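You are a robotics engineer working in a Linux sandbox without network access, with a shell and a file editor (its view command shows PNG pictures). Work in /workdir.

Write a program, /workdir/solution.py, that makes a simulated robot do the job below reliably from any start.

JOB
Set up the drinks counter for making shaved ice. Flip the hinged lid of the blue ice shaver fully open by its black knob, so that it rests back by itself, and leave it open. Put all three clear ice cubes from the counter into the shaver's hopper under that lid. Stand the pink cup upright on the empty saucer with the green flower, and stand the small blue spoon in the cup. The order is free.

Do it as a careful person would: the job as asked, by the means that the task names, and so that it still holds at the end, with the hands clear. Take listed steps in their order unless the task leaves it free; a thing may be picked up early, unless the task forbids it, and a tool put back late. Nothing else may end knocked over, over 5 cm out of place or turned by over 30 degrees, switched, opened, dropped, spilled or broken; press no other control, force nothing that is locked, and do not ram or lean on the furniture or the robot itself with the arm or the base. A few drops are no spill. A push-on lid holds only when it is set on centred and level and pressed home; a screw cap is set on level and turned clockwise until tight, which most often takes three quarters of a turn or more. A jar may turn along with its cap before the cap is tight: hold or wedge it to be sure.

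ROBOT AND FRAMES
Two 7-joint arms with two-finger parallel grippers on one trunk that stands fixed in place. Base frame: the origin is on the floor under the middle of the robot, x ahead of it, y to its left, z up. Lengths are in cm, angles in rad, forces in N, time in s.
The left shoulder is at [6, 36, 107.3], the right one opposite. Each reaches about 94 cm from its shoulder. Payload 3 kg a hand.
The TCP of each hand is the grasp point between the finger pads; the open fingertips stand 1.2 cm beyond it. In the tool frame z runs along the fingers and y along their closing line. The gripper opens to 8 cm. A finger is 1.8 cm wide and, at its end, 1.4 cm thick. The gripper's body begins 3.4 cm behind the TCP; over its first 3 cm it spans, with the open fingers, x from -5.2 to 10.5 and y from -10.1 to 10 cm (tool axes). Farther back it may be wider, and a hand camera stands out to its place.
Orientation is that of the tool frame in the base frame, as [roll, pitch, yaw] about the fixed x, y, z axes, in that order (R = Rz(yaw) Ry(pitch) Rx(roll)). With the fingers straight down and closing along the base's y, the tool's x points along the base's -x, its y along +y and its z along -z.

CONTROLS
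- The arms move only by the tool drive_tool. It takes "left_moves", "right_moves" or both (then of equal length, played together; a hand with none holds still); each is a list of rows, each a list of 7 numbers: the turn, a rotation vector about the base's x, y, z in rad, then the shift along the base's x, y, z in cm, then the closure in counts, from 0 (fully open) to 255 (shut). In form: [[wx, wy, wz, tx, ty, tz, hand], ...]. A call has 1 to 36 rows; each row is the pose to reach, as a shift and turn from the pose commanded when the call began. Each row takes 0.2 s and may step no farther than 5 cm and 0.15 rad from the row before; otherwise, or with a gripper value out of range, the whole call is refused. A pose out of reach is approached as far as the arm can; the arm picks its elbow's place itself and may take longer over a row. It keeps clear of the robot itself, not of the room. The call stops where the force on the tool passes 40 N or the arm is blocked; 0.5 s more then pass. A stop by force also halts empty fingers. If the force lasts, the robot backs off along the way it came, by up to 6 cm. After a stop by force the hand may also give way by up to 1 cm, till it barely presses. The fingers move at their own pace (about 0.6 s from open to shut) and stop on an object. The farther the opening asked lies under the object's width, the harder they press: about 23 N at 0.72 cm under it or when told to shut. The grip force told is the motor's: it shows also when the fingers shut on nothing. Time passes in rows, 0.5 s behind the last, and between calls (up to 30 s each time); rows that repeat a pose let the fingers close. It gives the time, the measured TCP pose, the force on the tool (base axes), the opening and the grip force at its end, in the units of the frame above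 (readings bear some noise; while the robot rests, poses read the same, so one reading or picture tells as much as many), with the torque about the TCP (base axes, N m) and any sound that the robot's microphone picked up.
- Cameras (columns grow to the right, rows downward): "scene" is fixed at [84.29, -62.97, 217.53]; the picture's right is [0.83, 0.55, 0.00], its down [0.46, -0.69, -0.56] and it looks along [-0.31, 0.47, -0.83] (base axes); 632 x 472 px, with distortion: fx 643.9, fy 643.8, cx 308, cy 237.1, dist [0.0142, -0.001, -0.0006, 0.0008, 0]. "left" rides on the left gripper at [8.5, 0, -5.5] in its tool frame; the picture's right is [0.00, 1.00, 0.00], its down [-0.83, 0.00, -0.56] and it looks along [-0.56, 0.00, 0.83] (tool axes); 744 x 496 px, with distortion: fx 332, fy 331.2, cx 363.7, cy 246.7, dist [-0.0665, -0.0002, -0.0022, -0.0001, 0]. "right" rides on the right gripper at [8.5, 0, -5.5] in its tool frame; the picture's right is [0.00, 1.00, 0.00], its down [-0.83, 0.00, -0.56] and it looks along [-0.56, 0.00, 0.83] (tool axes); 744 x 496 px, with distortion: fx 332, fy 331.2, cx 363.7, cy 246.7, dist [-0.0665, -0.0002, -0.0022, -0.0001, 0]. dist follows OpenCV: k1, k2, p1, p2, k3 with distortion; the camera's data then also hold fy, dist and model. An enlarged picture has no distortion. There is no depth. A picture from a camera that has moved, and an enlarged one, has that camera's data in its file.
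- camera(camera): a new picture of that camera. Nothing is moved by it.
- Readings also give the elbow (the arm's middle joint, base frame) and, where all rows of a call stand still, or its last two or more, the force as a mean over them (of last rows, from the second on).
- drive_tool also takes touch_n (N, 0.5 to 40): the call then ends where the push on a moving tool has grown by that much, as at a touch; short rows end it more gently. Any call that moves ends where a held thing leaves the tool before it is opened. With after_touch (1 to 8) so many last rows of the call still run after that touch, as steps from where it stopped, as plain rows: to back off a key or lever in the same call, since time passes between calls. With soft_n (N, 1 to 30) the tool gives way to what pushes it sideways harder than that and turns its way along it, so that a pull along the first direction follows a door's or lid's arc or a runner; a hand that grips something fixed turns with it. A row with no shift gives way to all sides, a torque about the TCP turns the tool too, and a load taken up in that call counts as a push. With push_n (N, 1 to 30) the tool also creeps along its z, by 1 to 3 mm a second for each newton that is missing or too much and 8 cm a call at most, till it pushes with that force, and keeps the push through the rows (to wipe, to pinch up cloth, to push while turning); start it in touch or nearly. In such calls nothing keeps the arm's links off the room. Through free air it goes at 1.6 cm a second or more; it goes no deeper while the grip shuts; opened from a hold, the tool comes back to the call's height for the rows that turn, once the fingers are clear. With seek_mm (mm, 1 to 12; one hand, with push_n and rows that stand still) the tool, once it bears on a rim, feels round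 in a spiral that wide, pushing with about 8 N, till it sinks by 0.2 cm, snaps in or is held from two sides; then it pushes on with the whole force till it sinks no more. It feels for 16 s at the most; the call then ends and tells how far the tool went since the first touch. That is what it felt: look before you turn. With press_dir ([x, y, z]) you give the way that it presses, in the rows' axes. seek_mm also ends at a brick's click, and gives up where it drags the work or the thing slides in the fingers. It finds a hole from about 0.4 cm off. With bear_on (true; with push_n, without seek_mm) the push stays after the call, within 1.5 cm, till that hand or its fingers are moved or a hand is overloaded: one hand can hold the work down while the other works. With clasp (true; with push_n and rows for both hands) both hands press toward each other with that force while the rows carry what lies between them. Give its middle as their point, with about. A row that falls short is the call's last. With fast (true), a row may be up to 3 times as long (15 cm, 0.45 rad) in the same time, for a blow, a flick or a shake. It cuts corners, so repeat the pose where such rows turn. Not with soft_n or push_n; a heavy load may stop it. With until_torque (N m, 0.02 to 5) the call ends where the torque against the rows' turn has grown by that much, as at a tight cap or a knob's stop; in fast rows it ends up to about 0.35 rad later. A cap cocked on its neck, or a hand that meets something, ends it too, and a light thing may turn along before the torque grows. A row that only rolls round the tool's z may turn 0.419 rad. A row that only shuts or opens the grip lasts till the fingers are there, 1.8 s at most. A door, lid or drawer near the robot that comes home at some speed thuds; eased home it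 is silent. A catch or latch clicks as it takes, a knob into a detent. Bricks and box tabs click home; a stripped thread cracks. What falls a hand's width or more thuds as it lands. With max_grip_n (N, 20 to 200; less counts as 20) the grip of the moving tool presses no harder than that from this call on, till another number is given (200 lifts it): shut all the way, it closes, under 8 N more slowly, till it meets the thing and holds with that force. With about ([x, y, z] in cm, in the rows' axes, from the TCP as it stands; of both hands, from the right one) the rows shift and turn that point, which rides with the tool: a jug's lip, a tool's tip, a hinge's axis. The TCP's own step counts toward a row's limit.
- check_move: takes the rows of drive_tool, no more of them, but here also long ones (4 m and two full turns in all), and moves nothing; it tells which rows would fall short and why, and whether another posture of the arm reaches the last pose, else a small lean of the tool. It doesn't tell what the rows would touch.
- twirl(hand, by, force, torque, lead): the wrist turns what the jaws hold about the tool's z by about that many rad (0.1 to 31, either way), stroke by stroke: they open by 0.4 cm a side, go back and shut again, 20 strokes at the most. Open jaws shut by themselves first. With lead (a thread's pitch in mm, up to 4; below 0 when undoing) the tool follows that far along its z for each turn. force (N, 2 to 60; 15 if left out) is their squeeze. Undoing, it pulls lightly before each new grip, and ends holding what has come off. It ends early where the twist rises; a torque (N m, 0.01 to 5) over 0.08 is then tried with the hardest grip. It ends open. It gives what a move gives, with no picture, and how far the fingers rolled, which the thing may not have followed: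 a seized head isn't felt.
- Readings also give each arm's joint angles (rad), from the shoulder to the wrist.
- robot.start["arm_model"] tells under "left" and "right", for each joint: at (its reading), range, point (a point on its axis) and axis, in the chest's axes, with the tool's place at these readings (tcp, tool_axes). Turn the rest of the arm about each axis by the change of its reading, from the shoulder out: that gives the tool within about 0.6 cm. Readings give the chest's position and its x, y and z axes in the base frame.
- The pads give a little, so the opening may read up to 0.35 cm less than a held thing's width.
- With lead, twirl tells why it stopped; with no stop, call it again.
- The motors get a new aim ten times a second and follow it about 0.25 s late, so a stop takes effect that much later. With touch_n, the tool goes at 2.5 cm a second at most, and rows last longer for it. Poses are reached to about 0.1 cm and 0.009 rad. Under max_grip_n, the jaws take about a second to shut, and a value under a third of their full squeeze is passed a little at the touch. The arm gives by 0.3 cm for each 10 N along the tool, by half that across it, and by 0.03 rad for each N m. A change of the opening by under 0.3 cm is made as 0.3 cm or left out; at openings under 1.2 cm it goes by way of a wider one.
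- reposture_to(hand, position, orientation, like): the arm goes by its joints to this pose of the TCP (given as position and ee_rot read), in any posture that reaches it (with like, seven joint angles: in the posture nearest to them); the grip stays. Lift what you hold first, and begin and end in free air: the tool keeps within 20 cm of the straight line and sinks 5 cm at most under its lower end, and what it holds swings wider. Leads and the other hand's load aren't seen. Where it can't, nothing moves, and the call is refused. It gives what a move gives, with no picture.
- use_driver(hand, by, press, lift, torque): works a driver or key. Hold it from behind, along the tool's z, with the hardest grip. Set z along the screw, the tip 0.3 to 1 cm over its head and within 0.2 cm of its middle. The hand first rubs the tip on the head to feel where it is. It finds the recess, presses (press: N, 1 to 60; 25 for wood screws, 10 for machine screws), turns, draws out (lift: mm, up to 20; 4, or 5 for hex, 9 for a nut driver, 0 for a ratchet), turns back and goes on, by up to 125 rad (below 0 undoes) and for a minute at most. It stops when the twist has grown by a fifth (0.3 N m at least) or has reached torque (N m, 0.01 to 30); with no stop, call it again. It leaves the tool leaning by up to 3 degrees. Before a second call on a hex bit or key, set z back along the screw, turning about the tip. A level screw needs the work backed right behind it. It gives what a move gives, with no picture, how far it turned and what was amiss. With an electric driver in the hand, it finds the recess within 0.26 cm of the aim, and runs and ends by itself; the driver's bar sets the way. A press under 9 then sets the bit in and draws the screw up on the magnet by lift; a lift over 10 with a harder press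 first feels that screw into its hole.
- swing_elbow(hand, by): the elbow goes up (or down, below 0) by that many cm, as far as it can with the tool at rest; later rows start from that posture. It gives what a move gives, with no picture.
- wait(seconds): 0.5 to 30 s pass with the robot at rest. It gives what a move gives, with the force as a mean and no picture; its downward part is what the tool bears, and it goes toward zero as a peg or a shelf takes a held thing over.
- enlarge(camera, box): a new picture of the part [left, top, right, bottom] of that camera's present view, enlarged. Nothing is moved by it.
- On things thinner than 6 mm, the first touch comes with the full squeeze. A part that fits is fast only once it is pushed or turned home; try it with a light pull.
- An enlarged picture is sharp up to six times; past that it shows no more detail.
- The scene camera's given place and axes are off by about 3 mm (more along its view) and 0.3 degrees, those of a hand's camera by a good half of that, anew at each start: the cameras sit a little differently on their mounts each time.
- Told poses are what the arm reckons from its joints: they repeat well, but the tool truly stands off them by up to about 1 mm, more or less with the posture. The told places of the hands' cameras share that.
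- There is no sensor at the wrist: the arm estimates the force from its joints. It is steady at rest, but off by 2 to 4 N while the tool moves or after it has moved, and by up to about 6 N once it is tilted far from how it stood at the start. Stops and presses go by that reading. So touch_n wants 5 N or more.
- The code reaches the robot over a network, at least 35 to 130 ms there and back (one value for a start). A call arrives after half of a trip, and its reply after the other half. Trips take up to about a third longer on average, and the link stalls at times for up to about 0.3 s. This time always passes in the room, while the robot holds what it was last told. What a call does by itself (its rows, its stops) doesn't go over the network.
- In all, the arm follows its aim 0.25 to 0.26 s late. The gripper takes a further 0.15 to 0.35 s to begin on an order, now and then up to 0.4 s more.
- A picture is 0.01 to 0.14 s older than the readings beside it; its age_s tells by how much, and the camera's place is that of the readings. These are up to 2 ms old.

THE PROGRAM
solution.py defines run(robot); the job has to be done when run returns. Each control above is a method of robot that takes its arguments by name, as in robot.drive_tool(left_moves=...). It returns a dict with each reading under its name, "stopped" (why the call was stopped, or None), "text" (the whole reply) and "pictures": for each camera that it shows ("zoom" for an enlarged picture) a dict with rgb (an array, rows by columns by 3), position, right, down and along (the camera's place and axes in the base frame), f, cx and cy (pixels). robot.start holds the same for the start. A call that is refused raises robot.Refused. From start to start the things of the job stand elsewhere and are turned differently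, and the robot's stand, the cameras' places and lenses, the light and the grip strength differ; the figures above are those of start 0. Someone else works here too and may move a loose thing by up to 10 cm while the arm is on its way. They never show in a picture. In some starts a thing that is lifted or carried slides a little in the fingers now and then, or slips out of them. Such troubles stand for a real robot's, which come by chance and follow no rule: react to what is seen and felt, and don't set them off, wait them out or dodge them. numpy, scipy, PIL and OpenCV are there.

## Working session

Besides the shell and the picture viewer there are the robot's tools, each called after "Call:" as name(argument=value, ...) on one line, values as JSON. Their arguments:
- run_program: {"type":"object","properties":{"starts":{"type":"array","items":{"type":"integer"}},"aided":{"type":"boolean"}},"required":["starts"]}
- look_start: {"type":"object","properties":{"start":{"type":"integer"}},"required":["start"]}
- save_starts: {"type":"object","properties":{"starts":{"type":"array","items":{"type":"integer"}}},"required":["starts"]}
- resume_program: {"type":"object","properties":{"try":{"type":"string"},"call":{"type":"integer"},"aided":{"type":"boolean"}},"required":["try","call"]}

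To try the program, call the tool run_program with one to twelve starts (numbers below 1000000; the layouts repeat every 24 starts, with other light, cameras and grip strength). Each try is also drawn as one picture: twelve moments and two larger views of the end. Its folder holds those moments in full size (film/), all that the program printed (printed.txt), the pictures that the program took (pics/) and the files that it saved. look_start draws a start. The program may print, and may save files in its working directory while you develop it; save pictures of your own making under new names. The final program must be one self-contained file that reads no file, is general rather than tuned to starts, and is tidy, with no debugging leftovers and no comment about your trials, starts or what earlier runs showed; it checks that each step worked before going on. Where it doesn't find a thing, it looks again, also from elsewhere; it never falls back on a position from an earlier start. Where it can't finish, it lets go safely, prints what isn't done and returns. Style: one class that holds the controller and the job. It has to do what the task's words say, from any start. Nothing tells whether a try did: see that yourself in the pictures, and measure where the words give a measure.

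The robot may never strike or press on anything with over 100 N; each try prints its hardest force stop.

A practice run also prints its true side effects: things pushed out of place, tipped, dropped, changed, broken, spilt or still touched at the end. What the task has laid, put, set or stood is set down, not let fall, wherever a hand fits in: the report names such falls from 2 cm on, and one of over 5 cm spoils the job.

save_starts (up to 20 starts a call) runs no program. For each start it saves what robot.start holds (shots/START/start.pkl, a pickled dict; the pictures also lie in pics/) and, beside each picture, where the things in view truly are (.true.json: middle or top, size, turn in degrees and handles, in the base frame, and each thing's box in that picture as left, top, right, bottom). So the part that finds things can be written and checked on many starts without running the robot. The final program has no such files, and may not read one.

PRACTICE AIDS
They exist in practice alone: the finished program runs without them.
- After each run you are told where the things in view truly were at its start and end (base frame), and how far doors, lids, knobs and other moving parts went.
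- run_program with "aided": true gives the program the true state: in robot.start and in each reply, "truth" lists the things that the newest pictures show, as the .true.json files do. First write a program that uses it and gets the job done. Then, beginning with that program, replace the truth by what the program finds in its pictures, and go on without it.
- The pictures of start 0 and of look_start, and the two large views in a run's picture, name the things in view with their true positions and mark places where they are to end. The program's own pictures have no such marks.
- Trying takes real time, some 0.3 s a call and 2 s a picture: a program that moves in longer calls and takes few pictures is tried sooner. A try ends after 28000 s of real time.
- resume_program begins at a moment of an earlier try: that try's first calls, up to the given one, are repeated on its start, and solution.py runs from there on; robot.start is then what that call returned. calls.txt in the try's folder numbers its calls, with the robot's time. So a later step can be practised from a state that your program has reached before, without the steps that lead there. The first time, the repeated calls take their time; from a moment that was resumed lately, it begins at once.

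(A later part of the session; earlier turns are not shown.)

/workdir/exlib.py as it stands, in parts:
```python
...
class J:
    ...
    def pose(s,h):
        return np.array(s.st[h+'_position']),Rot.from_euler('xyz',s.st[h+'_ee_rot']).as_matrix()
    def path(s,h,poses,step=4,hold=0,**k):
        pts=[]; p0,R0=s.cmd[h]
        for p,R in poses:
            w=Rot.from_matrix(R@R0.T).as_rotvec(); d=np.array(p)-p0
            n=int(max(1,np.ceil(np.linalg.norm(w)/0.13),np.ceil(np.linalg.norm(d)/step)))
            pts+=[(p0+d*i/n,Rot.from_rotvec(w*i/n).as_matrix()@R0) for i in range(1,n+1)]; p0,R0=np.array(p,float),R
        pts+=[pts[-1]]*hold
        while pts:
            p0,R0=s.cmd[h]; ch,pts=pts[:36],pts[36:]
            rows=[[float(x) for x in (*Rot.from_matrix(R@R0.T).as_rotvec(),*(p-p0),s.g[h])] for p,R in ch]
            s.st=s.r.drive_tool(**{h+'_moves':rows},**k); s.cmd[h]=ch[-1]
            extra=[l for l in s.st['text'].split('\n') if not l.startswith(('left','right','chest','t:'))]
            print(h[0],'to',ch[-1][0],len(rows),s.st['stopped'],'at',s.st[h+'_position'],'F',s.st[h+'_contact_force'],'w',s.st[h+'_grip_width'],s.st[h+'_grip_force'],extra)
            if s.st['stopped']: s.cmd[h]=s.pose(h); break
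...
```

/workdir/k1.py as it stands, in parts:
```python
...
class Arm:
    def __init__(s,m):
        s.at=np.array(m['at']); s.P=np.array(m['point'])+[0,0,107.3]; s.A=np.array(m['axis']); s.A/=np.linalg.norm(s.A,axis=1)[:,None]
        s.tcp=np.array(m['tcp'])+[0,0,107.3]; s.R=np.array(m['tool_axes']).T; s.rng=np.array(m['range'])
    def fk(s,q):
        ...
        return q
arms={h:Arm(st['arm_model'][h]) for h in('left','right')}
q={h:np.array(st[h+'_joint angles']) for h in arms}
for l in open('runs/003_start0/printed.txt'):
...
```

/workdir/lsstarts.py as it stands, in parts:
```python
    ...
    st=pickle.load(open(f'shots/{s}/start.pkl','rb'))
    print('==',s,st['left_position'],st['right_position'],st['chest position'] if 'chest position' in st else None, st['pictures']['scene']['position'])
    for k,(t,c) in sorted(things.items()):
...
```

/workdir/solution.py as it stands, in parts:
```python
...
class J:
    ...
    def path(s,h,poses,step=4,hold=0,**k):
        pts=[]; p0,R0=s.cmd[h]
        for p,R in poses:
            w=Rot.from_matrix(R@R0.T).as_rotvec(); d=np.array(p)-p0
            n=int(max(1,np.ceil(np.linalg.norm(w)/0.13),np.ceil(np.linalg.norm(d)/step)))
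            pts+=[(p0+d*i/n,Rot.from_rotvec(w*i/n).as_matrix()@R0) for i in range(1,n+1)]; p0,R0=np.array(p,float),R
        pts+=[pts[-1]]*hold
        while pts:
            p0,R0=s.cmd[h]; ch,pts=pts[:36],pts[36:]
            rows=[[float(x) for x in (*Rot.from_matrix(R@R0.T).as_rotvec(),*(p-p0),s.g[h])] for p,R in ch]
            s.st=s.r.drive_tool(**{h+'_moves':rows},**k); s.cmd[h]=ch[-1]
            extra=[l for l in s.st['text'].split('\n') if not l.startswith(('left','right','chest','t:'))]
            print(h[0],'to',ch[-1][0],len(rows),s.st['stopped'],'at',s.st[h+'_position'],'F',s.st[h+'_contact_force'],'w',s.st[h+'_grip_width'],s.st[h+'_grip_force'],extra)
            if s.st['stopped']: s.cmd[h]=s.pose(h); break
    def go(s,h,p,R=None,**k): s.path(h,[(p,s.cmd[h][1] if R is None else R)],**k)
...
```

```bash
mkdir -p /workdir/src; cd /workdir/src; cat > p0_head.py <<'E'
"""Sets up the drinks counter: opens the ice shaver, loads the ice, stands the cup and the spoon.

Things are found by fitting their outlines to camera pictures. Each hand motion is picked from many
candidates by testing reach and clearance on a model of the arms and the counter. Lengths are in cm
and in the base frame; angles are in degrees unless they belong to joints or to rows.
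"""
import itertools

import cv2
import numpy as np
from scipy import ndimage
from scipy.spatial.transform import Rotation

HANDS = ("left", "right")
SIDE = {"left": 1.0, "right": -1.0}
AHEAD, LEFT, UP = np.eye(3)
FINGERS_DOWN = np.diag([-1.0, 1.0, -1.0])

# The robot: full opening, wrist geometry, hand camera in the tool frame, postures that seed the IK.
OPEN = 8.0
WRIST_BACK, WRIST_OFFSET, WRIST_REACH = 20.7, 8.8, 71.3
CAMERA_AT = np.array([8.5, 0.0, -5.5])
CAMERA_AXES = np.array([[0.0, -0.8265, -0.563], [1.0, 0.0, 0.0], [0.0, -0.563, 0.8265]])
REST_POSTURE = np.array([-0.35, -0.75, 0.0, 1.95, 0.0, 1.75, -0.9])
SEEDS = np.array([[-1.1, 0.5, 1.3, 1.7, -0.6, 1.2, 0.0], [-0.5, 0.3, 0.6, 1.7, -0.2, 1.2, 0.0],
                  [0.0, 0.2, 0.0, 1.7, 0.0, 1.2, 0.0], [0.5, 0.3, -0.6, 1.7, 0.2, 1.2, 0.0],
                  [1.1, 0.5, -1.3, 1.7, 0.6, 1.2, 0.0], [0.0, 0.2, 0.0, 1.7, 1.4, 1.5, 0.0],
                  [0.0, 0.2, 0.0, 1.7, -1.4, 1.5, 0.0]])
# Balls round the forearm with all joints at zero: link, offset from the wrist (y inward), radius.
ARM_BALLS = np.array([[3, 8.2, 5, -38.4, 6.5], [3, 8.2, -5, -38.4, 6.5], [3, 2, 0, -32, 6.5],
                      [4, 0, 0, -26, 6.2], [4, 0, 0, -21, 6.2], [4, 0, 3, -16.5, 5.5],
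                      [4, 0, 7.5, -13, 3.8], [4, 0, 8.5, -9.5, 3.6], [4, 0, 8.5, -5.5, 4.2],
                      [4, 0, 7.5, 0, 5.6], [4, 0, 3.5, 0, 5.5], [5, 0, -0.5, 0, 5.7],
                      [5, -4.4, 0, 0, 5.3]])

# The furniture and the things. The shaver's points are given from the middle of its foot.
COUNTER, COUNTER_DEPTH = 90.0, 57.5
HINGE = np.array([5.7, 0.0, 26.4])
KNOB = np.array([-3.0, 0.0, 28.55])
KNOB_WIDTH, LID_OPEN, LID_STAYS = 2.2, 110.0, 68.0
HOPPER_FLOOR, HOPPER_HALF = 20.4, 4.8
CUBE_HALF = np.array([1.4, 1.4, 1.3])
CUBES = 3
CUP_HEIGHT, CUP_RIM, CUP_FOOT, CUP_FLOOR = 6.6, 4.9, 3.25, 0.4
SAUCER_RADIUS, SAUCER_HEIGHT, SAUCER_WELL = 8.5, 2.0, 1.0
SPOON_HALF = 7.0


def unit(vector):
    vector = np.asarray(vector, float)
    return vector / np.linalg.norm(vector, axis=-1, keepdims=True)


def turn(axis, degrees):
    """Rotation matrices about one or many unit axes by one or many angles."""
    vectors = np.asarray(axis, float) * np.radians(degrees)[..., None]
    return Rotation.from_rotvec(vectors.reshape(-1, 3)).as_matrix().reshape(vectors.shape + (3,))


def turn_between(start, end):
    """Rotation vectors, in base axes, that lead from one orientation to the other."""
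    relative = end @ np.swapaxes(start, -1, -2)
    return Rotation.from_matrix(relative.reshape(-1, 3, 3)).as_rotvec().reshape(relative.shape[:-1])


def apply(rotations, vectors):
    return np.einsum("...ij,...j->...i", rotations, vectors)


def axes_along(z, x_hint):
    """Right-handed axes with the given z, and x as near to the hint as can be."""
    z = unit(z)
    y = unit(np.cross(z, x_hint))
    return np.stack([np.cross(y, z), y, np.broadcast_to(z, y.shape)], -1)


def heading(degrees):
    return turn(UP, degrees)[..., 0]


def combinations(*choices):
    """One array per list of choices; together they run through every combination."""
    return np.array(list(itertools.product(*choices)), float).T


def stroke(poses, steps):
    """Fills in waypoints between key poses (position, axes), each of them one or a batch."""
    shape = np.broadcast_shapes(*[np.shape(p)[:-1] for p, _ in poses], *[r.shape[:-2] for _, r in poses])
    poses = [(np.broadcast_to(p, shape + (3,)), np.broadcast_to(r, shape + (3, 3))) for p, r in poses]
    points, axes = [poses[0][0]], [poses[0][1]]
    for (p0, r0), (p1, r1), count in zip(poses, poses[1:], steps):
        swing = turn_between(r0, r1)
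        for share in np.arange(1, count + 1) / count:
            points.append(p0 + share * (p1 - p0))
            axes.append(turn(swing, np.degrees(share)) @ r0)
    return np.stack(points, -2), np.stack(axes, -3)


def box(low, high, origin=np.zeros(3), axes=np.eye(3)):
    """A solid is (centre, axes, half sizes, whether it is round about its z)."""
    low, high = np.array(low, float), np.array(high, float)
    return origin + axes @ (low + high) / 2, axes, (high - low) / 2, False


def rod(start, end, radius, origin=np.zeros(3), axes=np.eye(3)):
    start, end = origin + axes @ np.array(start, float), origin + axes @ np.array(end, float)
    length = np.linalg.norm(end - start)
    return (start + end) / 2, axes_along(end - start, [0.48, 0.6, 0.64]), np.array([radius, radius, length / 2]), True


def gaps(points, radii, solids, cap=6.0):
    """Least distance, up to the cap, from each set of balls (..., n, 3) to the solids."""
    flat = np.ascontiguousarray(points.reshape(-1, 3).T, np.float32)
    low, high = flat.min(1), flat.max(1)
    within = cap + np.max(radii)
    nearest = np.full(flat.shape[1], within, np.float32)
    for centre, axes, half, is_round in solids:
        extent = np.abs(axes) @ half + within
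        if np.any(centre - extent > high) or np.any(centre + extent < low):
            continue
        x, y, z = np.abs(axes.T.astype(np.float32) @ flat - (centre @ axes).astype(np.float32)[:, None])
        beyond = [np.sqrt(x * x + y * y) - float(half[0])] if is_round else [x - float(half[0]), y - float(half[1])]
        beyond.append(z - float(half[2]))
        outside = np.sqrt(sum(np.maximum(d, 0) ** 2 for d in beyond))
        np.minimum(nearest, outside + np.minimum(np.maximum.reduce(beyond), 0), out=nearest)
    return np.minimum((nearest.reshape(points.shape[:-1]) - radii).min(-1), cap)


def hand_balls(width):
    """Balls (x, y, z, radius) in the tool frame that trace the fingers, hand, camera and wrist."""
    profile = [(0, 1.2), (1.4, 1.2), (0, 0.2), (1.75, 0.2), (0, -0.8), (2.1, -0.8), (2.4, -1.6), (2.7, -2.4)]
    balls = [(x, side * (width / 2 + y), z, 0) for side in (-1, 1) for y, z in profile for x in (-0.95, 0.95)]
    balls += [(x, y, -3.4, 0) for x in (-2.1, 0, 2.1) for y in np.linspace(-10.2, 10.2, 17)]
    balls += [(0, y, z, 2.6) for y in np.linspace(-8, 8, 7) for z in (-6.2, -9.4, -12.4)]
    balls += [(-5, y, z, 0.3) for y in (-1.7, 1.7) for z in (-4.4, -7.8)]
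    balls += [(9.3, -1, -6.6, 2.1), (9.3, 1, -6.6, 2.1), (6.3, 0, -8, 1.2), (4, 0, -9, 1.2)]
    balls += [(0, 0, z, 5.0) for z in (-14, -17.5, -21.5, -25.5)]
    return np.array(balls)


def placed(points, positions, axes):
    """Points (n, 3) of a frame, in base coordinates, for one pose of that frame or a batch."""
    return points @ np.swapaxes(axes, -1, -2) + np.asarray(positions)[..., None, :]


def circle(radius, height, count=24):
    return heading(np.arange(count) * 360 / count) * radius + height * UP


def cube_corners():
    return combinations(*[(-1, 1)] * 3).T * CUBE_HALF


def as_balls(points, radius=0.0):
    return np.c_[points, np.full(len(points), radius)]


E
cat > p2_arm.py <<'E'
class ShavedIceSetup:
    """The controller and the job. A step that goes wrong raises RuntimeError and is tried again."""

    def __init__(self, robot):
        self.robot = robot
        self.reading = robot.start
        self.random = np.random.default_rng(0)
        self.arms = {hand: self.arm_model(hand) for hand in HANDS}
        self.aim = {hand: self.pose(hand) for hand in HANDS}
        self.opening = dict.fromkeys(HANDS, OPEN)
        self.load = dict.fromkeys(HANDS)
        self.front = self.end = self.shaver = self.grater = None
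        self.saucer = self.cup = self.spoon = None
        self.lid = 0.0
        self.cubes, self.in_hopper, self.false_cubes = [], [], []
        self.loaded = 0

    # ---------------------------------------------------------------- kinematics

    def arm_model(self, hand):
        """The arm's joint points and axes and its tool pose, as they stand with all joints at zero."""
        told = self.robot.start["arm_model"][hand]
        chest = np.array(self.robot.start["chest position"])
        points, axes = np.array(told["point"]) + chest, unit(told["axis"])
        tcp, tool = np.array(told["tcp"]) + chest, np.array(told["tool_axes"]).T
        for joint, angle in enumerate(told["at"]):
            back, pivot = turn(axes[joint], -np.degrees(angle)), points[joint].copy()
            points[joint:], axes[joint:] = (points[joint:] - pivot) @ back.T + pivot, axes[joint:] @ back.T
            tcp, tool = back @ (tcp - pivot) + pivot, back @ tool
        return {"points": points, "axes": axes, "cross": np.array([np.cross(np.eye(3), a) for a in axes]),
                "tcp": tcp, "tool": Rotation.from_matrix(tool).as_matrix(), "limits": np.array(told["range"]).T,
                "balls": points[5] + ARM_BALLS[:, 1:4] * [1, -SIDE[hand], 1]}

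    def links(self, hand, joints):
        """Rotation and shift of each link away from the zero posture, and the tool pose."""
        arm = self.arms[hand]
        sin, cos = np.sin(joints)[..., None, None], np.cos(joints)[..., None, None]
        own = np.eye(3) + sin * arm["cross"] + (1 - cos) * (arm["cross"] @ arm["cross"])
        rotations, shifts = [np.eye(3)], [np.zeros(3)]
        for joint, point in enumerate(arm["points"]):
            rotations.append(rotations[-1] @ own[..., joint, :, :])
            shifts.append(shifts[-1] + rotations[-2] @ point - rotations[-1] @ point)
        tool = rotations[-1] @ arm["tcp"] + shifts[-1], rotations[-1] @ arm["tool"]
        return np.stack(rotations[1:], -3), np.stack(shifts[1:], -2), tool

    def solve(self, hand, joints, positions, axes, rounds):
        """Least-motion IK, which is how the arm itself moves. Gives the joints and which of them fit."""
        arm = self.arms[hand]
        for left_to_do in range(rounds, -1, -1):
            rotations, shifts, (tcp, tool) = self.links(hand, joints)
            error = np.concatenate([(positions - tcp) / 50, turn_between(tool, axes)], -1)
            if not left_to_do:
                return joints, np.abs(error).max(-1) < 0.002
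            along, at = apply(rotations, arm["axes"]), apply(rotations, arm["points"]) + shifts
            effect = np.concatenate([np.cross(along, tcp[..., None, :] - at) / 50, along], -1)
            damping = (1e-5 + 0.05 * np.sum(error ** 2, -1))[..., None, None] * np.eye(6)
            step = (effect @ np.linalg.solve(np.swapaxes(effect, -1, -2) @ effect + damping, error[..., None]))[..., 0]
            step /= np.maximum(1, np.abs(step).max(-1, keepdims=True) / 0.5)
            joints = np.clip(joints + step, arm["limits"][0] + 0.08, arm["limits"][1] - 0.08)

    def seeds(self, hand, positions, axes):
        """Rough postures (n, k, 7), with the elbow in different places, that point at the poses."""
        arm = self.arms[hand]
        way = positions - arm["points"][0]
        joints = np.repeat(SEEDS[None], len(way), 0)
        joints[..., 0] -= SIDE[hand] * np.arctan2(way[:, 1], way[:, 0])[:, None]
        rotations, _, (_, tool) = self.links(hand, joints)
        roll = np.sum(turn_between(tool, axes[:, None]) * (rotations[..., 6, :, :] @ arm["axes"][6]), -1)
        middle = arm["limits"][:, 6].mean()
        joints[..., 6] = np.clip((roll - middle + np.pi) % (2 * np.pi) - np.pi + middle, *arm["limits"][:, 6])
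        return joints

    def in_reach(self, hand, positions, axes):
        way = positions - WRIST_BACK * axes[..., 2] - self.arms[hand]["points"][0]
        along = np.sum(way * axes[..., 2], -1)
        across = np.sqrt(np.maximum(np.sum(way ** 2, -1) - along ** 2, 0))
        return np.hypot(along, across - WRIST_OFFSET) < WRIST_REACH

    def forearm(self, hand, joints):
        """Centres of the forearm's balls, and the tool pose."""
        rotations, shifts, tool = self.links(hand, joints)
        link = ARM_BALLS[:, 0].astype(int)
        return apply(rotations[..., link, :, :], self.arms[hand]["balls"]) + shifts[..., link, :], tool

    def joints(self, hand):
        return np.array(self.reading[hand + "_joint angles"])

    def pose(self, hand):
        return (np.array(self.reading[hand + "_position"]),
                Rotation.from_euler("xyz", self.reading[hand + "_ee_rot"]).as_matrix())

    def width(self, hand):
        return self.reading[hand + "_grip_width"]

    @staticmethod
    def other(hand):
        return HANDS[1 - HANDS.index(hand)]

    # ---------------------------------------------------------------- the model of the room

    def lid_frame(self, angles):
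        """The frame in which the lid, opened by these angles, has the coordinates of the shut lid."""
        foot, axes = self.shaver
        swung = axes @ turn(LEFT, angles)
        return foot + axes @ HINGE - swung @ HINGE, swung

    def lid_plate(self, angle):
        return box([-5.4, -5.5, 26.05], [5.5, 5.5, 26.6], *self.lid_frame(angle))

    def solids(self, without=()):
        """Everything that stands on or behind the counter, as far as it is known."""
        parts = {"wall": [box([(self.front or 20.0) + COUNTER_DEPTH, -150, 0], [200, 150, 250])]}
        if self.shaver is not None:
            wall = box([HOPPER_HALF, -6.2, HOPPER_FLOOR - 1], [6.2, 6.2, 26])
            foot, axes = self.shaver
            parts["shaver"] = [box([-10, -9, 0], [10, 9, 1.5], foot, axes),
                               box([-6.2, -6.2, 15.4], [6.2, 6.2, HOPPER_FLOOR], foot, axes),
                               box([3.5, -8.6, 0], [9.5, -4, 16], foot, axes),
                               box([3.5, 4, 0], [9.5, 8.6, 16], foot, axes),
                               rod([0, -7.6, 16.5], [0, -7.6, 26.9], 1.0, foot, axes),
                               rod([0, -7.9, 26.5], [0, -16.6, 26.5], 1.6, foot, axes)]
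            parts["hopper"] = [(foot + a @ wall[0], a, wall[2], False) for a in axes @ turn(UP, np.arange(4) * 90)]
            parts["lid"] = [self.lid_plate(self.lid), rod(KNOB - 2 * UP, KNOB + 0.6 * UP, 1.1, *self.lid_frame(self.lid))]
        if self.grater is not None:
            parts["grater"] = [rod([0, 0, 0], [0, 0, 3], 7, *self.grater), rod([0, 0, 0], [0, 0, 12], 3, *self.grater),
                               rod([-10.2, 0, 15.5], [3.2, 0, 15.5], 4.6, *self.grater),
                               box([-7.7, -3.7, 15], [-0.3, 3.7, 25.7], *self.grater),
                               box([3, -1.7, 14], [12.5, 1.7, 24.7], *self.grater)]
        if self.saucer is not None:
            parts["saucer"] = [rod([0, 0, 0], [0, 0, SAUCER_HEIGHT], SAUCER_RADIUS, self.saucer)]
        if self.cup is not None:
            parts["cup"] = [rod([0, 0, 0], [0, 0, CUP_HEIGHT], CUP_RIM, *self.cup)]
        if self.spoon is not None:
            parts["spoon"] = [box([-SPOON_HALF, -0.6, -0.2], [3, 0.6, 0.2], *self.spoon),
                              box([3, -1.4, -0.2], [SPOON_HALF, 1.4, 0.2], *self.spoon)]
        parts["cubes"] = [box(-CUBE_HALF, CUBE_HALF, *cube) for cube in self.cubes]
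        return [solid for name, solids in parts.items() if name not in without for solid in solids]

    def arm_solids(self, hand):
        """Coarse solids round one arm, for the other arm to keep away from."""
        balls, (tcp, tool) = self.forearm(hand, self.joints(hand))
        elbow, wrist = balls[:2].mean(0), balls[10]
        past = 5 * unit(wrist - elbow)
        return [rod(self.arms[hand]["points"][0] - 10 * UP, elbow, 11), rod(elbow - 2 * past, wrist + past, 11),
                box([-7, -12, -31], [13, 12, 3], tcp, tool)]

    def tool_balls(self, hand, width):
        load = self.load[hand]
        return hand_balls(width) if load is None else np.r_[hand_balls(width), load["balls"]]

    # ---------------------------------------------------------------- planning

    def choose(self, hands, path, cost, balls, solids, margin=0.35, floor=COUNTER + 0.3, lid=None, from_here=False):
        """Picks the best of a batch of strokes (n, m waypoints), with the arm and the posture for it.

        The balls ride on the tool and keep the margin from the solids. With lid, the angles (n, m)
        at which the lid stands on the way, they also keep out of the moving lid.
        """
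        positions, axes = path
        best = None
        for hand in hands:
            around = solids + self.arm_solids(self.other(hand))
            queue = [i for i in np.argsort(cost) if self.in_reach(hand, positions[i], axes[i]).all()]
            ready, rounds_left = [], 3
            while queue and rounds_left and (best is None or cost[queue[0]] < best["cost"]):
                batch, queue = np.array(queue[:60]), queue[60:]
                points = placed(balls[:, :3], positions[batch], axes[batch])[:, int(from_here):]
                room = gaps(points, balls[:, 3], around).min(1) - margin
                fits = (room > 0) & ((points[..., 2] - balls[:, 3]).min((1, 2)) > floor)
                if lid is not None:
                    origins, frames = self.lid_frame(lid[batch])
                    as_shut = placed((points - origins[..., None, :]) @ frames, *self.shaver)
                    fits &= gaps(as_shut, balls[:, 3], [self.lid_plate(0.0)]).min(1) > -0.02
                ready += zip(batch[fits], cost[batch[fits]] + 1.5 * np.exp(-room[fits] / 0.7))
                if len(ready) >= 40 or not queue or (best and cost[queue[0]] >= best["cost"]):
                    plan = self.best_posture(hand, path, ready, around, from_here) if ready else None
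                    if plan and (best is None or plan["cost"] < best["cost"]):
                        best = plan
                    ready, rounds_left = [], rounds_left - (best is not None)
        return best

    def best_posture(self, hand, path, candidates, solids, from_here):
        """Follows the candidate strokes (index, cost) with the whole arm; gives the cheapest as a plan."""
        index, cost = (np.array(column) for column in zip(*candidates))
        now, limits = self.joints(hand), self.arms[hand]["limits"]
        joints = np.tile(now, (len(index), 1, 1))
        if not from_here:
            joints = np.concatenate([joints, self.seeds(hand, path[0][index, 0], path[1][index, 0])], 1)
        index, cost = np.repeat(index, joints.shape[1]), np.repeat(cost, joints.shape[1])
        trail = joints.reshape(-1, 1, 7)
        for step in range(path[0].shape[1]):
            joints, fits = self.solve(hand, trail[:, -1], path[0][index, step], path[1][index, step], 4 if step else 22)
            fits &= joints[:, 3] > 0.62
            if step:
                fits &= np.abs(joints - trail[:, -1]).max(1) < 0.45
            trail, index, cost = np.concatenate([trail, joints[:, None]], 1)[fits], index[fits], cost[fits]
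            if not len(index):
                return None
        trail = trail[:, 1:]
        room = gaps(self.forearm(hand, trail)[0], ARM_BALLS[:, 4], solids + [box([0, -150, 0], [200, 150, COUNTER])])
        room = room[:, int(from_here):].min(1) - 0.8
        slack = np.minimum(trail - limits[0], limits[1] - trail).min((1, 2))
        cost = (cost + 2 * np.exp(-room / 1.5) + 2 * np.exp(-slack / 0.15) + 0.25 * np.abs(trail[:, 0] - now).max(1)
                + 0.1 * np.abs(np.diff(trail, axis=1)).max(2, initial=0).sum(1) + 0.15 * np.abs(trail[:, 0, [2, 4]]).sum(1))
        if not np.any(room > 0):
            return None
        pick = np.argmin(np.where(room > 0, cost, np.inf))
        return {"hand": hand, "index": index[pick], "cost": cost[pick], "joints": trail[pick],
                "positions": path[0][index[pick]], "axes": path[1][index[pick]]}

    def route(self, hand, goal):
        """Postures that lead to the goal through free air, with straight lines of the joints between."""
        start, limits = self.joints(hand), self.arms[hand]["limits"]
        balls = self.tool_balls(hand, self.width(hand))
        radii = np.r_[balls[:, 3], ARM_BALLS[:, 4]]
        solids = self.solids() + self.arm_solids(self.other(hand)) + [box([0, -150, 0], [200, 150, COUNTER])]

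        def room(joints):
            forearm, tool = self.forearm(hand, joints)
            return gaps(np.concatenate([placed(balls[:, :3], *tool), forearm], -2), radii, solids)

        def passable(first, last):
            count = int(np.abs(last - first).max() / 0.03) + 3
            line = np.linspace(first, last, count)
            tcp = self.links(hand, line)[2][0]
            wanted = np.minimum(2.5, np.minimum(ends[0] + 4 * np.abs(line - start).max(1),
                                                ends[1] + 4 * np.abs(line - goal).max(1)) - 0.25)
            return (np.linalg.norm(tcp - np.linspace(tcp[0], tcp[-1], count), axis=1).max() < 17
                    and tcp[:, 2].min() > min(tcp[0, 2], tcp[-1, 2]) - 4
                    and (self.load[hand] is None or self.over_counter(tcp, 1.0).all()
                         or not self.over_counter(tcp[[0, -1]], 3.0).all())
                    and np.all(room(line[::5]) > wanted[::5]) and np.all(room(line) > wanted))

        ends = room(np.array([start, goal]))
        if passable(start, goal):
            return [goal]
        from_start, to_goal = [[start]], [[goal]]
        for spread in (0.12, 0.2, 0.3, 0.45, 0.6):
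            vias = start + self.random.uniform(0, 1, (120, 1)) * (goal - start) + self.random.normal(0, spread, (120, 7))
            vias = np.clip(vias, limits[0] + 0.15, limits[1] - 0.15)
            vias = vias[(room(vias) > 3) & (vias[:, 3] > 0.7) & (vias[:, 3] < 2.75)]
            detour = np.linalg.norm(vias - start, axis=1) + np.linalg.norm(vias - goal, axis=1)
            for via in vias[np.argsort(detour)][:40]:
                before = next((way + [via] for way in from_start[:4] if passable(way[-1], via)), None)
                after = next(([via] + way for way in to_goal[:4] if passable(via, way[0])), None)
                if before and after:
                    return before[1:] + after[1:]
                from_start += [before] if before else []
                to_goal += [after] if after else []
            from_start[1:] = sorted(from_start[1:], key=lambda way: np.linalg.norm(way[-1] - goal))
            to_goal[1:] = sorted(to_goal[1:], key=lambda way: np.linalg.norm(way[0] - start))
        raise RuntimeError("no free way for the %s arm" % hand)

    def over_counter(self, points, margin):
        return ((points[..., 0] > self.front + margin) & (points[..., 0] < self.front + COUNTER_DEPTH - margin)
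                & (points[..., 1] > self.end + margin))

    # ---------------------------------------------------------------- moving

    def settle(self, hand, reply, position, axes):
        """Takes in the reply to a move; tells whether the tool got to where it was sent."""
        self.reading = reply
        at, turned = self.pose(hand)
        arrived = (not reply["stopped"] and np.linalg.norm(at - position) < 0.6
                   and np.linalg.norm(turn_between(turned, axes)) < 0.05)
        self.aim[hand] = (position, axes) if arrived else (at, turned)
        return arrived

    def glide(self, hand, positions, axes, pace=3.0, **options):
        """Drives the tool through the waypoints, by at most pace cm a row. Tells whether it got through."""
        keys = [self.aim[hand]] + list(zip(np.reshape(positions, (-1, 3)), np.reshape(axes, (-1, 3, 3))))
        lengths = [max(np.linalg.norm(p1 - p0) / pace, np.linalg.norm(turn_between(r0, r1)) / min(0.14, 0.05 * pace))
                   for (p0, r0), (p1, r1) in zip(keys, keys[1:])]
        positions, axes = stroke(keys, [max(1, int(np.ceil(length - 0.02))) for length in lengths])
        closure = round(255 * (1 - self.opening[hand] / OPEN))
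        for first in range(1, len(positions), 36):
            part, (at, turned) = slice(first, first + 36), self.aim[hand]
            rows = np.c_[turn_between(turned, axes[part]), positions[part] - at]
            reply = self.robot.drive_tool(**{hand + "_moves": [row + [closure] for row in rows.tolist()]}, **options)
            if not self.settle(hand, reply, positions[part][-1], axes[part][-1]):
                return False
        return True

    def move(self, hand, positions, axes, pace=3.0, **options):
        if not self.glide(hand, positions, axes, pace, **options):
            raise RuntimeError("the %s hand was held up (%s)" % (hand, self.reading["stopped"] or "it fell short"))

    def grip(self, hand, opening):
        """Sends the fingers to this opening and gives the width at which they stop."""
        if opening != self.opening[hand]:
            self.opening[hand] = opening
            self.glide(hand, *self.aim[hand])
        return self.width(hand)

    def travel(self, hand, goal):
        """Takes the arm through free air into a posture."""
        if np.abs(goal - self.joints(hand)).max() < 0.02:
            return
        for joints in self.route(hand, goal):
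            position, axes = self.links(hand, joints)[2]
            reply = self.robot.reposture_to(hand=hand, position=position.tolist(), like=joints.tolist(),
                                            orientation=Rotation.from_matrix(axes).as_euler("xyz").tolist())
            if not self.settle(hand, reply, position, axes):
                raise RuntimeError("the %s arm was held up (%s)" % (hand, reply["stopped"] or "it fell short"))

    def rest(self, hand):
        """Parks the arm at its side, from where its camera overlooks the counter."""
        eye = np.array([24.0, 46.0 * SIDE[hand], 141.0])
        position, axes = self.viewpoint(eye, np.array([58.0, 0.0, COUNTER + 8]), -UP)
        self.travel(hand, self.solve(hand, REST_POSTURE, position, axes, 40)[0])

    @staticmethod
    def viewpoint(eye, target, picture_top):
        """The tool pose that puts the hand's camera at the eye, looking at the target."""
        axes = axes_along(target - eye, np.cross(target - eye, picture_top)) @ CAMERA_AXES.T
        return eye - axes @ CAMERA_AT, axes

    def plan(self, hands, *arguments, **options):
        """Like choose, but with the idle arm out of the way; raises where there is no plan."""
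        plan = self.choose(hands, *arguments, **options)
        if plan is None:
            raise RuntimeError("no clear motion was found")
        return plan

    def back_off(self, hand):
        """Draws the tool out of a tight place by the shortest way that gains room."""
        at, axes = self.aim[hand] = self.pose(hand)
        balls = self.tool_balls(hand, self.width(hand))
        solids = self.solids() + [box([0, -150, 0], [200, 150, COUNTER])]
        ways = np.r_[[-axes[:, 2], UP], unit(self.random.normal(size=(80, 3)) - axes[:, 2] + 0.5 * UP)]
        positions, turns = stroke([(at, axes), (at + 7 * ways, axes)], [7])
        room = gaps(placed(balls[:, :3], positions, turns), balls[:, 3], solids)
        if room[0, 0] > 2:
            return
        merit = np.minimum(room, 2.5).mean(1) + 3 * np.minimum(room.min(1) - room[:, 0], 0) + 0.3 * ways @ ways[0]
        best = np.argmax(np.where(self.in_reach(hand, positions, turns)[:, 1:].all(1), merit, -np.inf))
        self.glide(hand, positions[best, -1], axes, 1.5)

E
```

```text
(no output)
```

```bash
cd /workdir/src; python3 - <<'E'
import re
s=open('p2_arm.py').read()
s=s.replace('''        self.aim = {hand: self.pose(hand) for hand in HANDS}
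''','''        self.parked = {hand: self.rest_posture(hand) for hand in HANDS}
        self.aim = {hand: self.pose(hand) for hand in HANDS}
''')
s=s.replace('''    def arm_solids(self, hand):
        """Coarse solids round one arm, for the other arm to keep away from."""
        balls, (tcp, tool) = self.forearm(hand, self.joints(hand))''','''    def arm_solids(self, hand, joints):
        """Coarse solids round one arm, for the other arm to keep away from."""
        balls, (tcp, tool) = self.forearm(hand, joints)''')
s=s.replace('around = solids + self.arm_solids(self.other(hand))','around = solids + self.arm_solids(self.other(hand), self.parked[self.other(hand)])')
s=s.replace('''solids = self.solids() + self.arm_solids(self.other(hand)) + [box([0, -150, 0], [200, 150, COUNTER])]''','''solids = self.solids() + self.arm_solids(self.other(hand), self.joints(self.other(hand))) + [COUNTER_SOLID]''')
s=s.replace('[box([0, -150, 0], [200, 150, COUNTER])]','[COUNTER_SOLID]')
a=s.index('    def rest(self, hand):'); b=s.index('    def back_off')
s=s[:a]+'''    def park(self, hand):
        self.travel(hand, self.parked[hand])

    def begin(self, plan, opening=None):
        """Parks the other arm and brings this one to the first pose of its plan."""
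        if plan is None:
            raise RuntimeError("no clear motion was found")
        hand = plan["hand"]
        self.park(self.other(hand))
        if opening is not None:
            self.grip(hand, opening)
        if np.abs(plan["joints"][0] - self.joints(hand)).max() < 0.06:
            self.move(hand, plan["positions"][0], plan["axes"][0])
        else:
            self.travel(hand, plan["joints"][0])
        return hand, plan["positions"], plan["axes"]

'''+s[b:]
s=s.replace('''    def joints(self, hand):''','''    def rest_posture(self, hand):
        """The posture in which the arm waits at its side, with its camera overlooking the counter."""
        pose = viewpoint(np.array([24.0, 46.0 * SIDE[hand], 141.0]), np.array([58.0, 0.0, COUNTER + 8]), -UP)
        return self.solve(hand, REST_POSTURE, *pose, 40)[0]

    def joints(self, hand):''')
open('p2_arm.py','w').write(s)
s=open('p0_head.py').read()
s=s.replace('''def gaps(''','''COUNTER_SOLID = box([0, -150, 0], [200, 150, COUNTER])


def gaps(''')
s=s.replace('''def circle(''','''def viewpoint(eye, target, picture_top):
    """The tool pose that puts the hand's camera at the eye, looking at the target."""
    axes = axes_along(target - eye, np.cross(target - eye, picture_top)) @ CAMERA_AXES.T
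    return eye - axes @ CAMERA_AT, axes


def compose(frame, pose):
    """A pose (position, axes) that is given in a frame, in the coordinates that the frame is given in."""
    return frame[0] + apply(frame[1], pose[0]), frame[1] @ pose[1]


def inverse(frame):
    back = np.swapaxes(frame[1], -1, -2)
    return -apply(back, frame[0]), back


def levelled(axes):
    """The axes, turned by the shortest way until their z points up."""
    lean = np.cross(axes[:, 2], UP) + 1e-9
    return turn(unit(lean), np.degrees(np.arccos(np.clip(axes[2, 2], -1, 1)))) @ axes


def circle(''')
open('p0_head.py','w').write(s)
E
cat > p4_job.py <<'E'
    # ---------------------------------------------------------------- taking and setting down

    def take(self, name, plan_grasp, look_again, widths, shape, feel_counter=False):
        """Goes to a thing, looks where it is now, grips it and lifts it. Gives the hand that holds it.

        plan_grasp gives a plan with the thing's frame, the opening and the waypoint of the grasp;
        look_again finds the thing in the hand's picture and gives how far it was from that frame.
        """
        plan = plan_grasp()
        for _ in range(5):
            hand, _, _ = self.begin(plan, plan and plan["opening"])
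            moved = look_again(hand, plan["frame"])
            seen_from, plan = self.aim[hand][0], plan_grasp()
            if plan and plan["hand"] == hand and moved < 2 and np.linalg.norm(plan["positions"][0] - seen_from) < 6:
                break
        else:
            raise RuntimeError("the %s does not stay where it was seen" % name)
        hand, positions, axes = self.begin(plan, plan["opening"])
        grasp = plan["grasp"]
        if feel_counter:
            self.move(hand, positions[1:grasp], axes[1:grasp], 1.5, touch_n=8)
            self.glide(hand, positions[grasp] - 0.5 * UP, axes[grasp], 0.5, touch_n=5)
            touched = self.pose(hand)[0][2] - positions[grasp][2]
            if touched > 0.3:
                raise RuntimeError("the fingers landed on something above the counter")
            self.move(hand, positions[grasp] + (touched + 0.06) * UP, axes[grasp])
        else:
            self.move(hand, positions[1:grasp + 1], axes[1:grasp + 1], 1.5, touch_n=8)
        if not widths[0] < self.grip(hand, 0.0) < widths[1]:
            self.grip(hand, plan["opening"])
            self.glide(hand, positions[grasp::-1], axes[grasp::-1], 1.5)
            raise RuntimeError("the fingers did not close on the %s" % name)
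        self.hold(hand, name, plan["frame"], shape, widths)
        self.carry(hand, positions[grasp + 1:plan["lifted"] + 1], axes[grasp + 1:plan["lifted"] + 1], 1.5)
        return hand

    def hold(self, hand, name, frame, shape, widths):
        """Notes that the hand holds a thing which now stands in this frame."""
        in_tool = compose(inverse(self.pose(hand)), frame)
        self.load[hand] = {"name": name, "grasp": inverse(in_tool), "shape": shape, "widths": widths,
                           "balls": np.c_[placed(shape[:, :3], *in_tool), shape[:, 3]]}
        if name == "cube":
            self.cubes = [cube for cube in self.cubes if cube is not frame]
        else:
            setattr(self, name, None)

    def held_frame(self, hand):
        return compose(self.pose(hand), inverse(self.load[hand]["grasp"]))

    def check_hold(self, hand):
        load = self.load[hand]
        if not load["widths"][0] < self.width(hand) < load["widths"][1]:
            self.load[hand] = None
            raise RuntimeError("the %s slipped out of the fingers" % load["name"])

    def carry(self, hand, positions, axes, pace, **options):
        try:
            self.move(hand, positions, axes, pace, **options)
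        finally:
            self.check_hold(hand)

    def let_go(self, hand, opening):
        """Opens the fingers and gives the frame in which the thing was left."""
        frame = self.held_frame(hand)
        self.grip(hand, opening)
        self.load[hand] = None
        return frame

    def carry_keys(self, frame, grasp, spot, swing, bend, height):
        """Key poses of the tool that lift a thing, carry it round a bend and stand it level on a spot."""
        final = turn(UP, swing) @ levelled(frame[1])
        start, end = (np.where(UP > 0, COUNTER + height[:, None], p) for p in (frame[0], spot))
        middle = (start + end) / 2 - bend[:, None] * AHEAD
        middle[:, 0] = np.maximum(middle[:, 0], self.front + 5)
        halfway = turn(UP, swing / 2) @ levelled(frame[1])
        keys = [frame, (start, frame[1]), (middle, halfway), (end, final), (spot, final)]
        return [compose(key, grasp) for key in keys]

    def bring_over(self, hand, spots, spot_cost, without=()):
        """Carries the held thing until it hangs level over one of the spots. Gives the pose that sets it down."""
        load, frame = self.load[hand], self.held_frame(hand)
        lowest = -np.min(load["shape"][:, 2] - load["shape"][:, 3])
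        heights = np.array([4.0, 9.0, 15.0]) + lowest
        which, swing, bend, height = combinations(range(len(spots)), np.arange(-120, 121, 20), [0, 8, 16], heights)
        which = which.astype(int)
        keys = self.carry_keys(frame, load["grasp"], spots[which], swing, bend, height)
        cost = spot_cost[which] + 0.004 * np.abs(swing) + 0.04 * bend + 0.2 * height
        plan = self.choose([hand], stroke(keys, [2, 10, 10, 3]), cost, self.tool_balls(hand, 3.0),
                           self.solids(without), floor=COUNTER - 0.5, from_here=True)
        if plan is None:
            raise RuntimeError("no clear way was found for the " + load["name"])
        corners = [2, 12, 22] if np.linalg.norm(plan["positions"][22] - plan["positions"][2]) < 3 else slice(2, 23)
        self.carry(hand, plan["positions"][corners], plan["axes"][corners], 3.6)
        return plan["positions"][-1], plan["axes"][-1]

    def set_down(self, hand, position, axes, opening):
        """Lowers the held thing until it is felt to stand, lets go and draws back. Gives its frame."""
        self.carry(hand, position + 1.5 * UP, axes, 1.5, touch_n=8)
        self.glide(hand, position - 0.6 * UP, axes, 0.6, touch_n=5)
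        self.check_hold(hand)
        frame = self.let_go(hand, opening)
        self.glide(hand, self.aim[hand][0] - 5.5 * unit(axes[:, 2] - 0.5 * UP), axes, 1.5)
        return frame

    def put_aside(self, hand, near):
        """Stands the held thing on a free part of the counter, as near to the given place as may be."""
        load = self.load[hand]
        x, y = combinations(self.front + np.arange(9, 36, 3), np.arange(self.end + 9, 40, 3))
        spots = np.c_[x, y, np.full(len(x), COUNTER - np.min(load["shape"][:, 2] - load["shape"][:, 3]))]
        size = np.linalg.norm(load["shape"][:, :2], axis=1).max()
        room = gaps(spots[:, None], size, self.solids(), cap=9.0)
        cost = np.where(room > 2, 0.1 * np.linalg.norm(spots[:, :2] - near[:2], axis=1) - 0.3 * room, np.inf)
        best = np.argsort(cost)[:6]
        position, axes = self.bring_over(hand, spots[best], cost[best])
        frame = self.set_down(hand, position, axes, self.width(hand) + 2)
        if load["name"] == "cube":
            self.cubes.append(frame)
        else:
            setattr(self, load["name"], frame)

    # ---------------------------------------------------------------- the lid

    def open_lid(self):
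        self.inspect_shaver()
        if self.lid < LID_STAYS - 8:
            self.swing_lid()
            self.inspect_shaver()
        if LID_STAYS - 8 <= self.lid < LID_OPEN - 3:
            self.press_lid_back()
            self.inspect_shaver()
        if self.lid < LID_OPEN - 3:
            raise RuntimeError("the lid stands at only %.0f degrees" % self.lid)

    def plan_swing(self):
        """A stroke that pinches the knob and swings the lid back as far as the arm can follow.

        The round knob pivots between the fingers, so the hand need not turn as far as the lid.
        """
        count, draw = 12000, self.random.uniform
        last = np.minimum(draw(LID_STAYS, LID_OPEN + 12, count), LID_OPEN)
        bearing, flip = draw(-30, 100, count), 180.0 * self.random.integers(2, size=count)
        first_lean, last_lean = draw(0, 55, count), draw(55, 115, count)
        share = np.linspace(0, 1, 15)
        angles = self.lid + (last[:, None] - self.lid) * share
        lean = first_lean[:, None] + (last_lean - first_lean)[:, None] * share
        in_lid = turn(UP, bearing)[:, None] @ turn(LEFT, -lean) @ turn(UP, flip)[:, None] @ FINGERS_DOWN
        positions, axes = compose(self.lid_frame(angles), (KNOB + 0.15 * UP - 0.3 * in_lid[..., 2], in_lid))
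        way_in = stroke([(positions[:, 0] - 5 * axes[:, 0, :, 2], axes[:, 0]), (positions[:, 0], axes[:, 0])], [3])
        away = (positions[:, -1] - draw(3, 9, (count, 1)) * axes[:, -1, :, 2]
                + draw(0, 3, (count, 1)) * self.lid_frame(last)[1][..., 2])
        nod = turn(axes[:, -1, :, 1], draw(-25, 25, count))
        way_out = stroke([(positions[:, -1], axes[:, -1]), (away, nod @ axes[:, -1])], [4])
        path = tuple(np.concatenate([a[:, :-1], b, c[:, 1:]], 1) for a, b, c in zip(way_in, (positions, axes), way_out))
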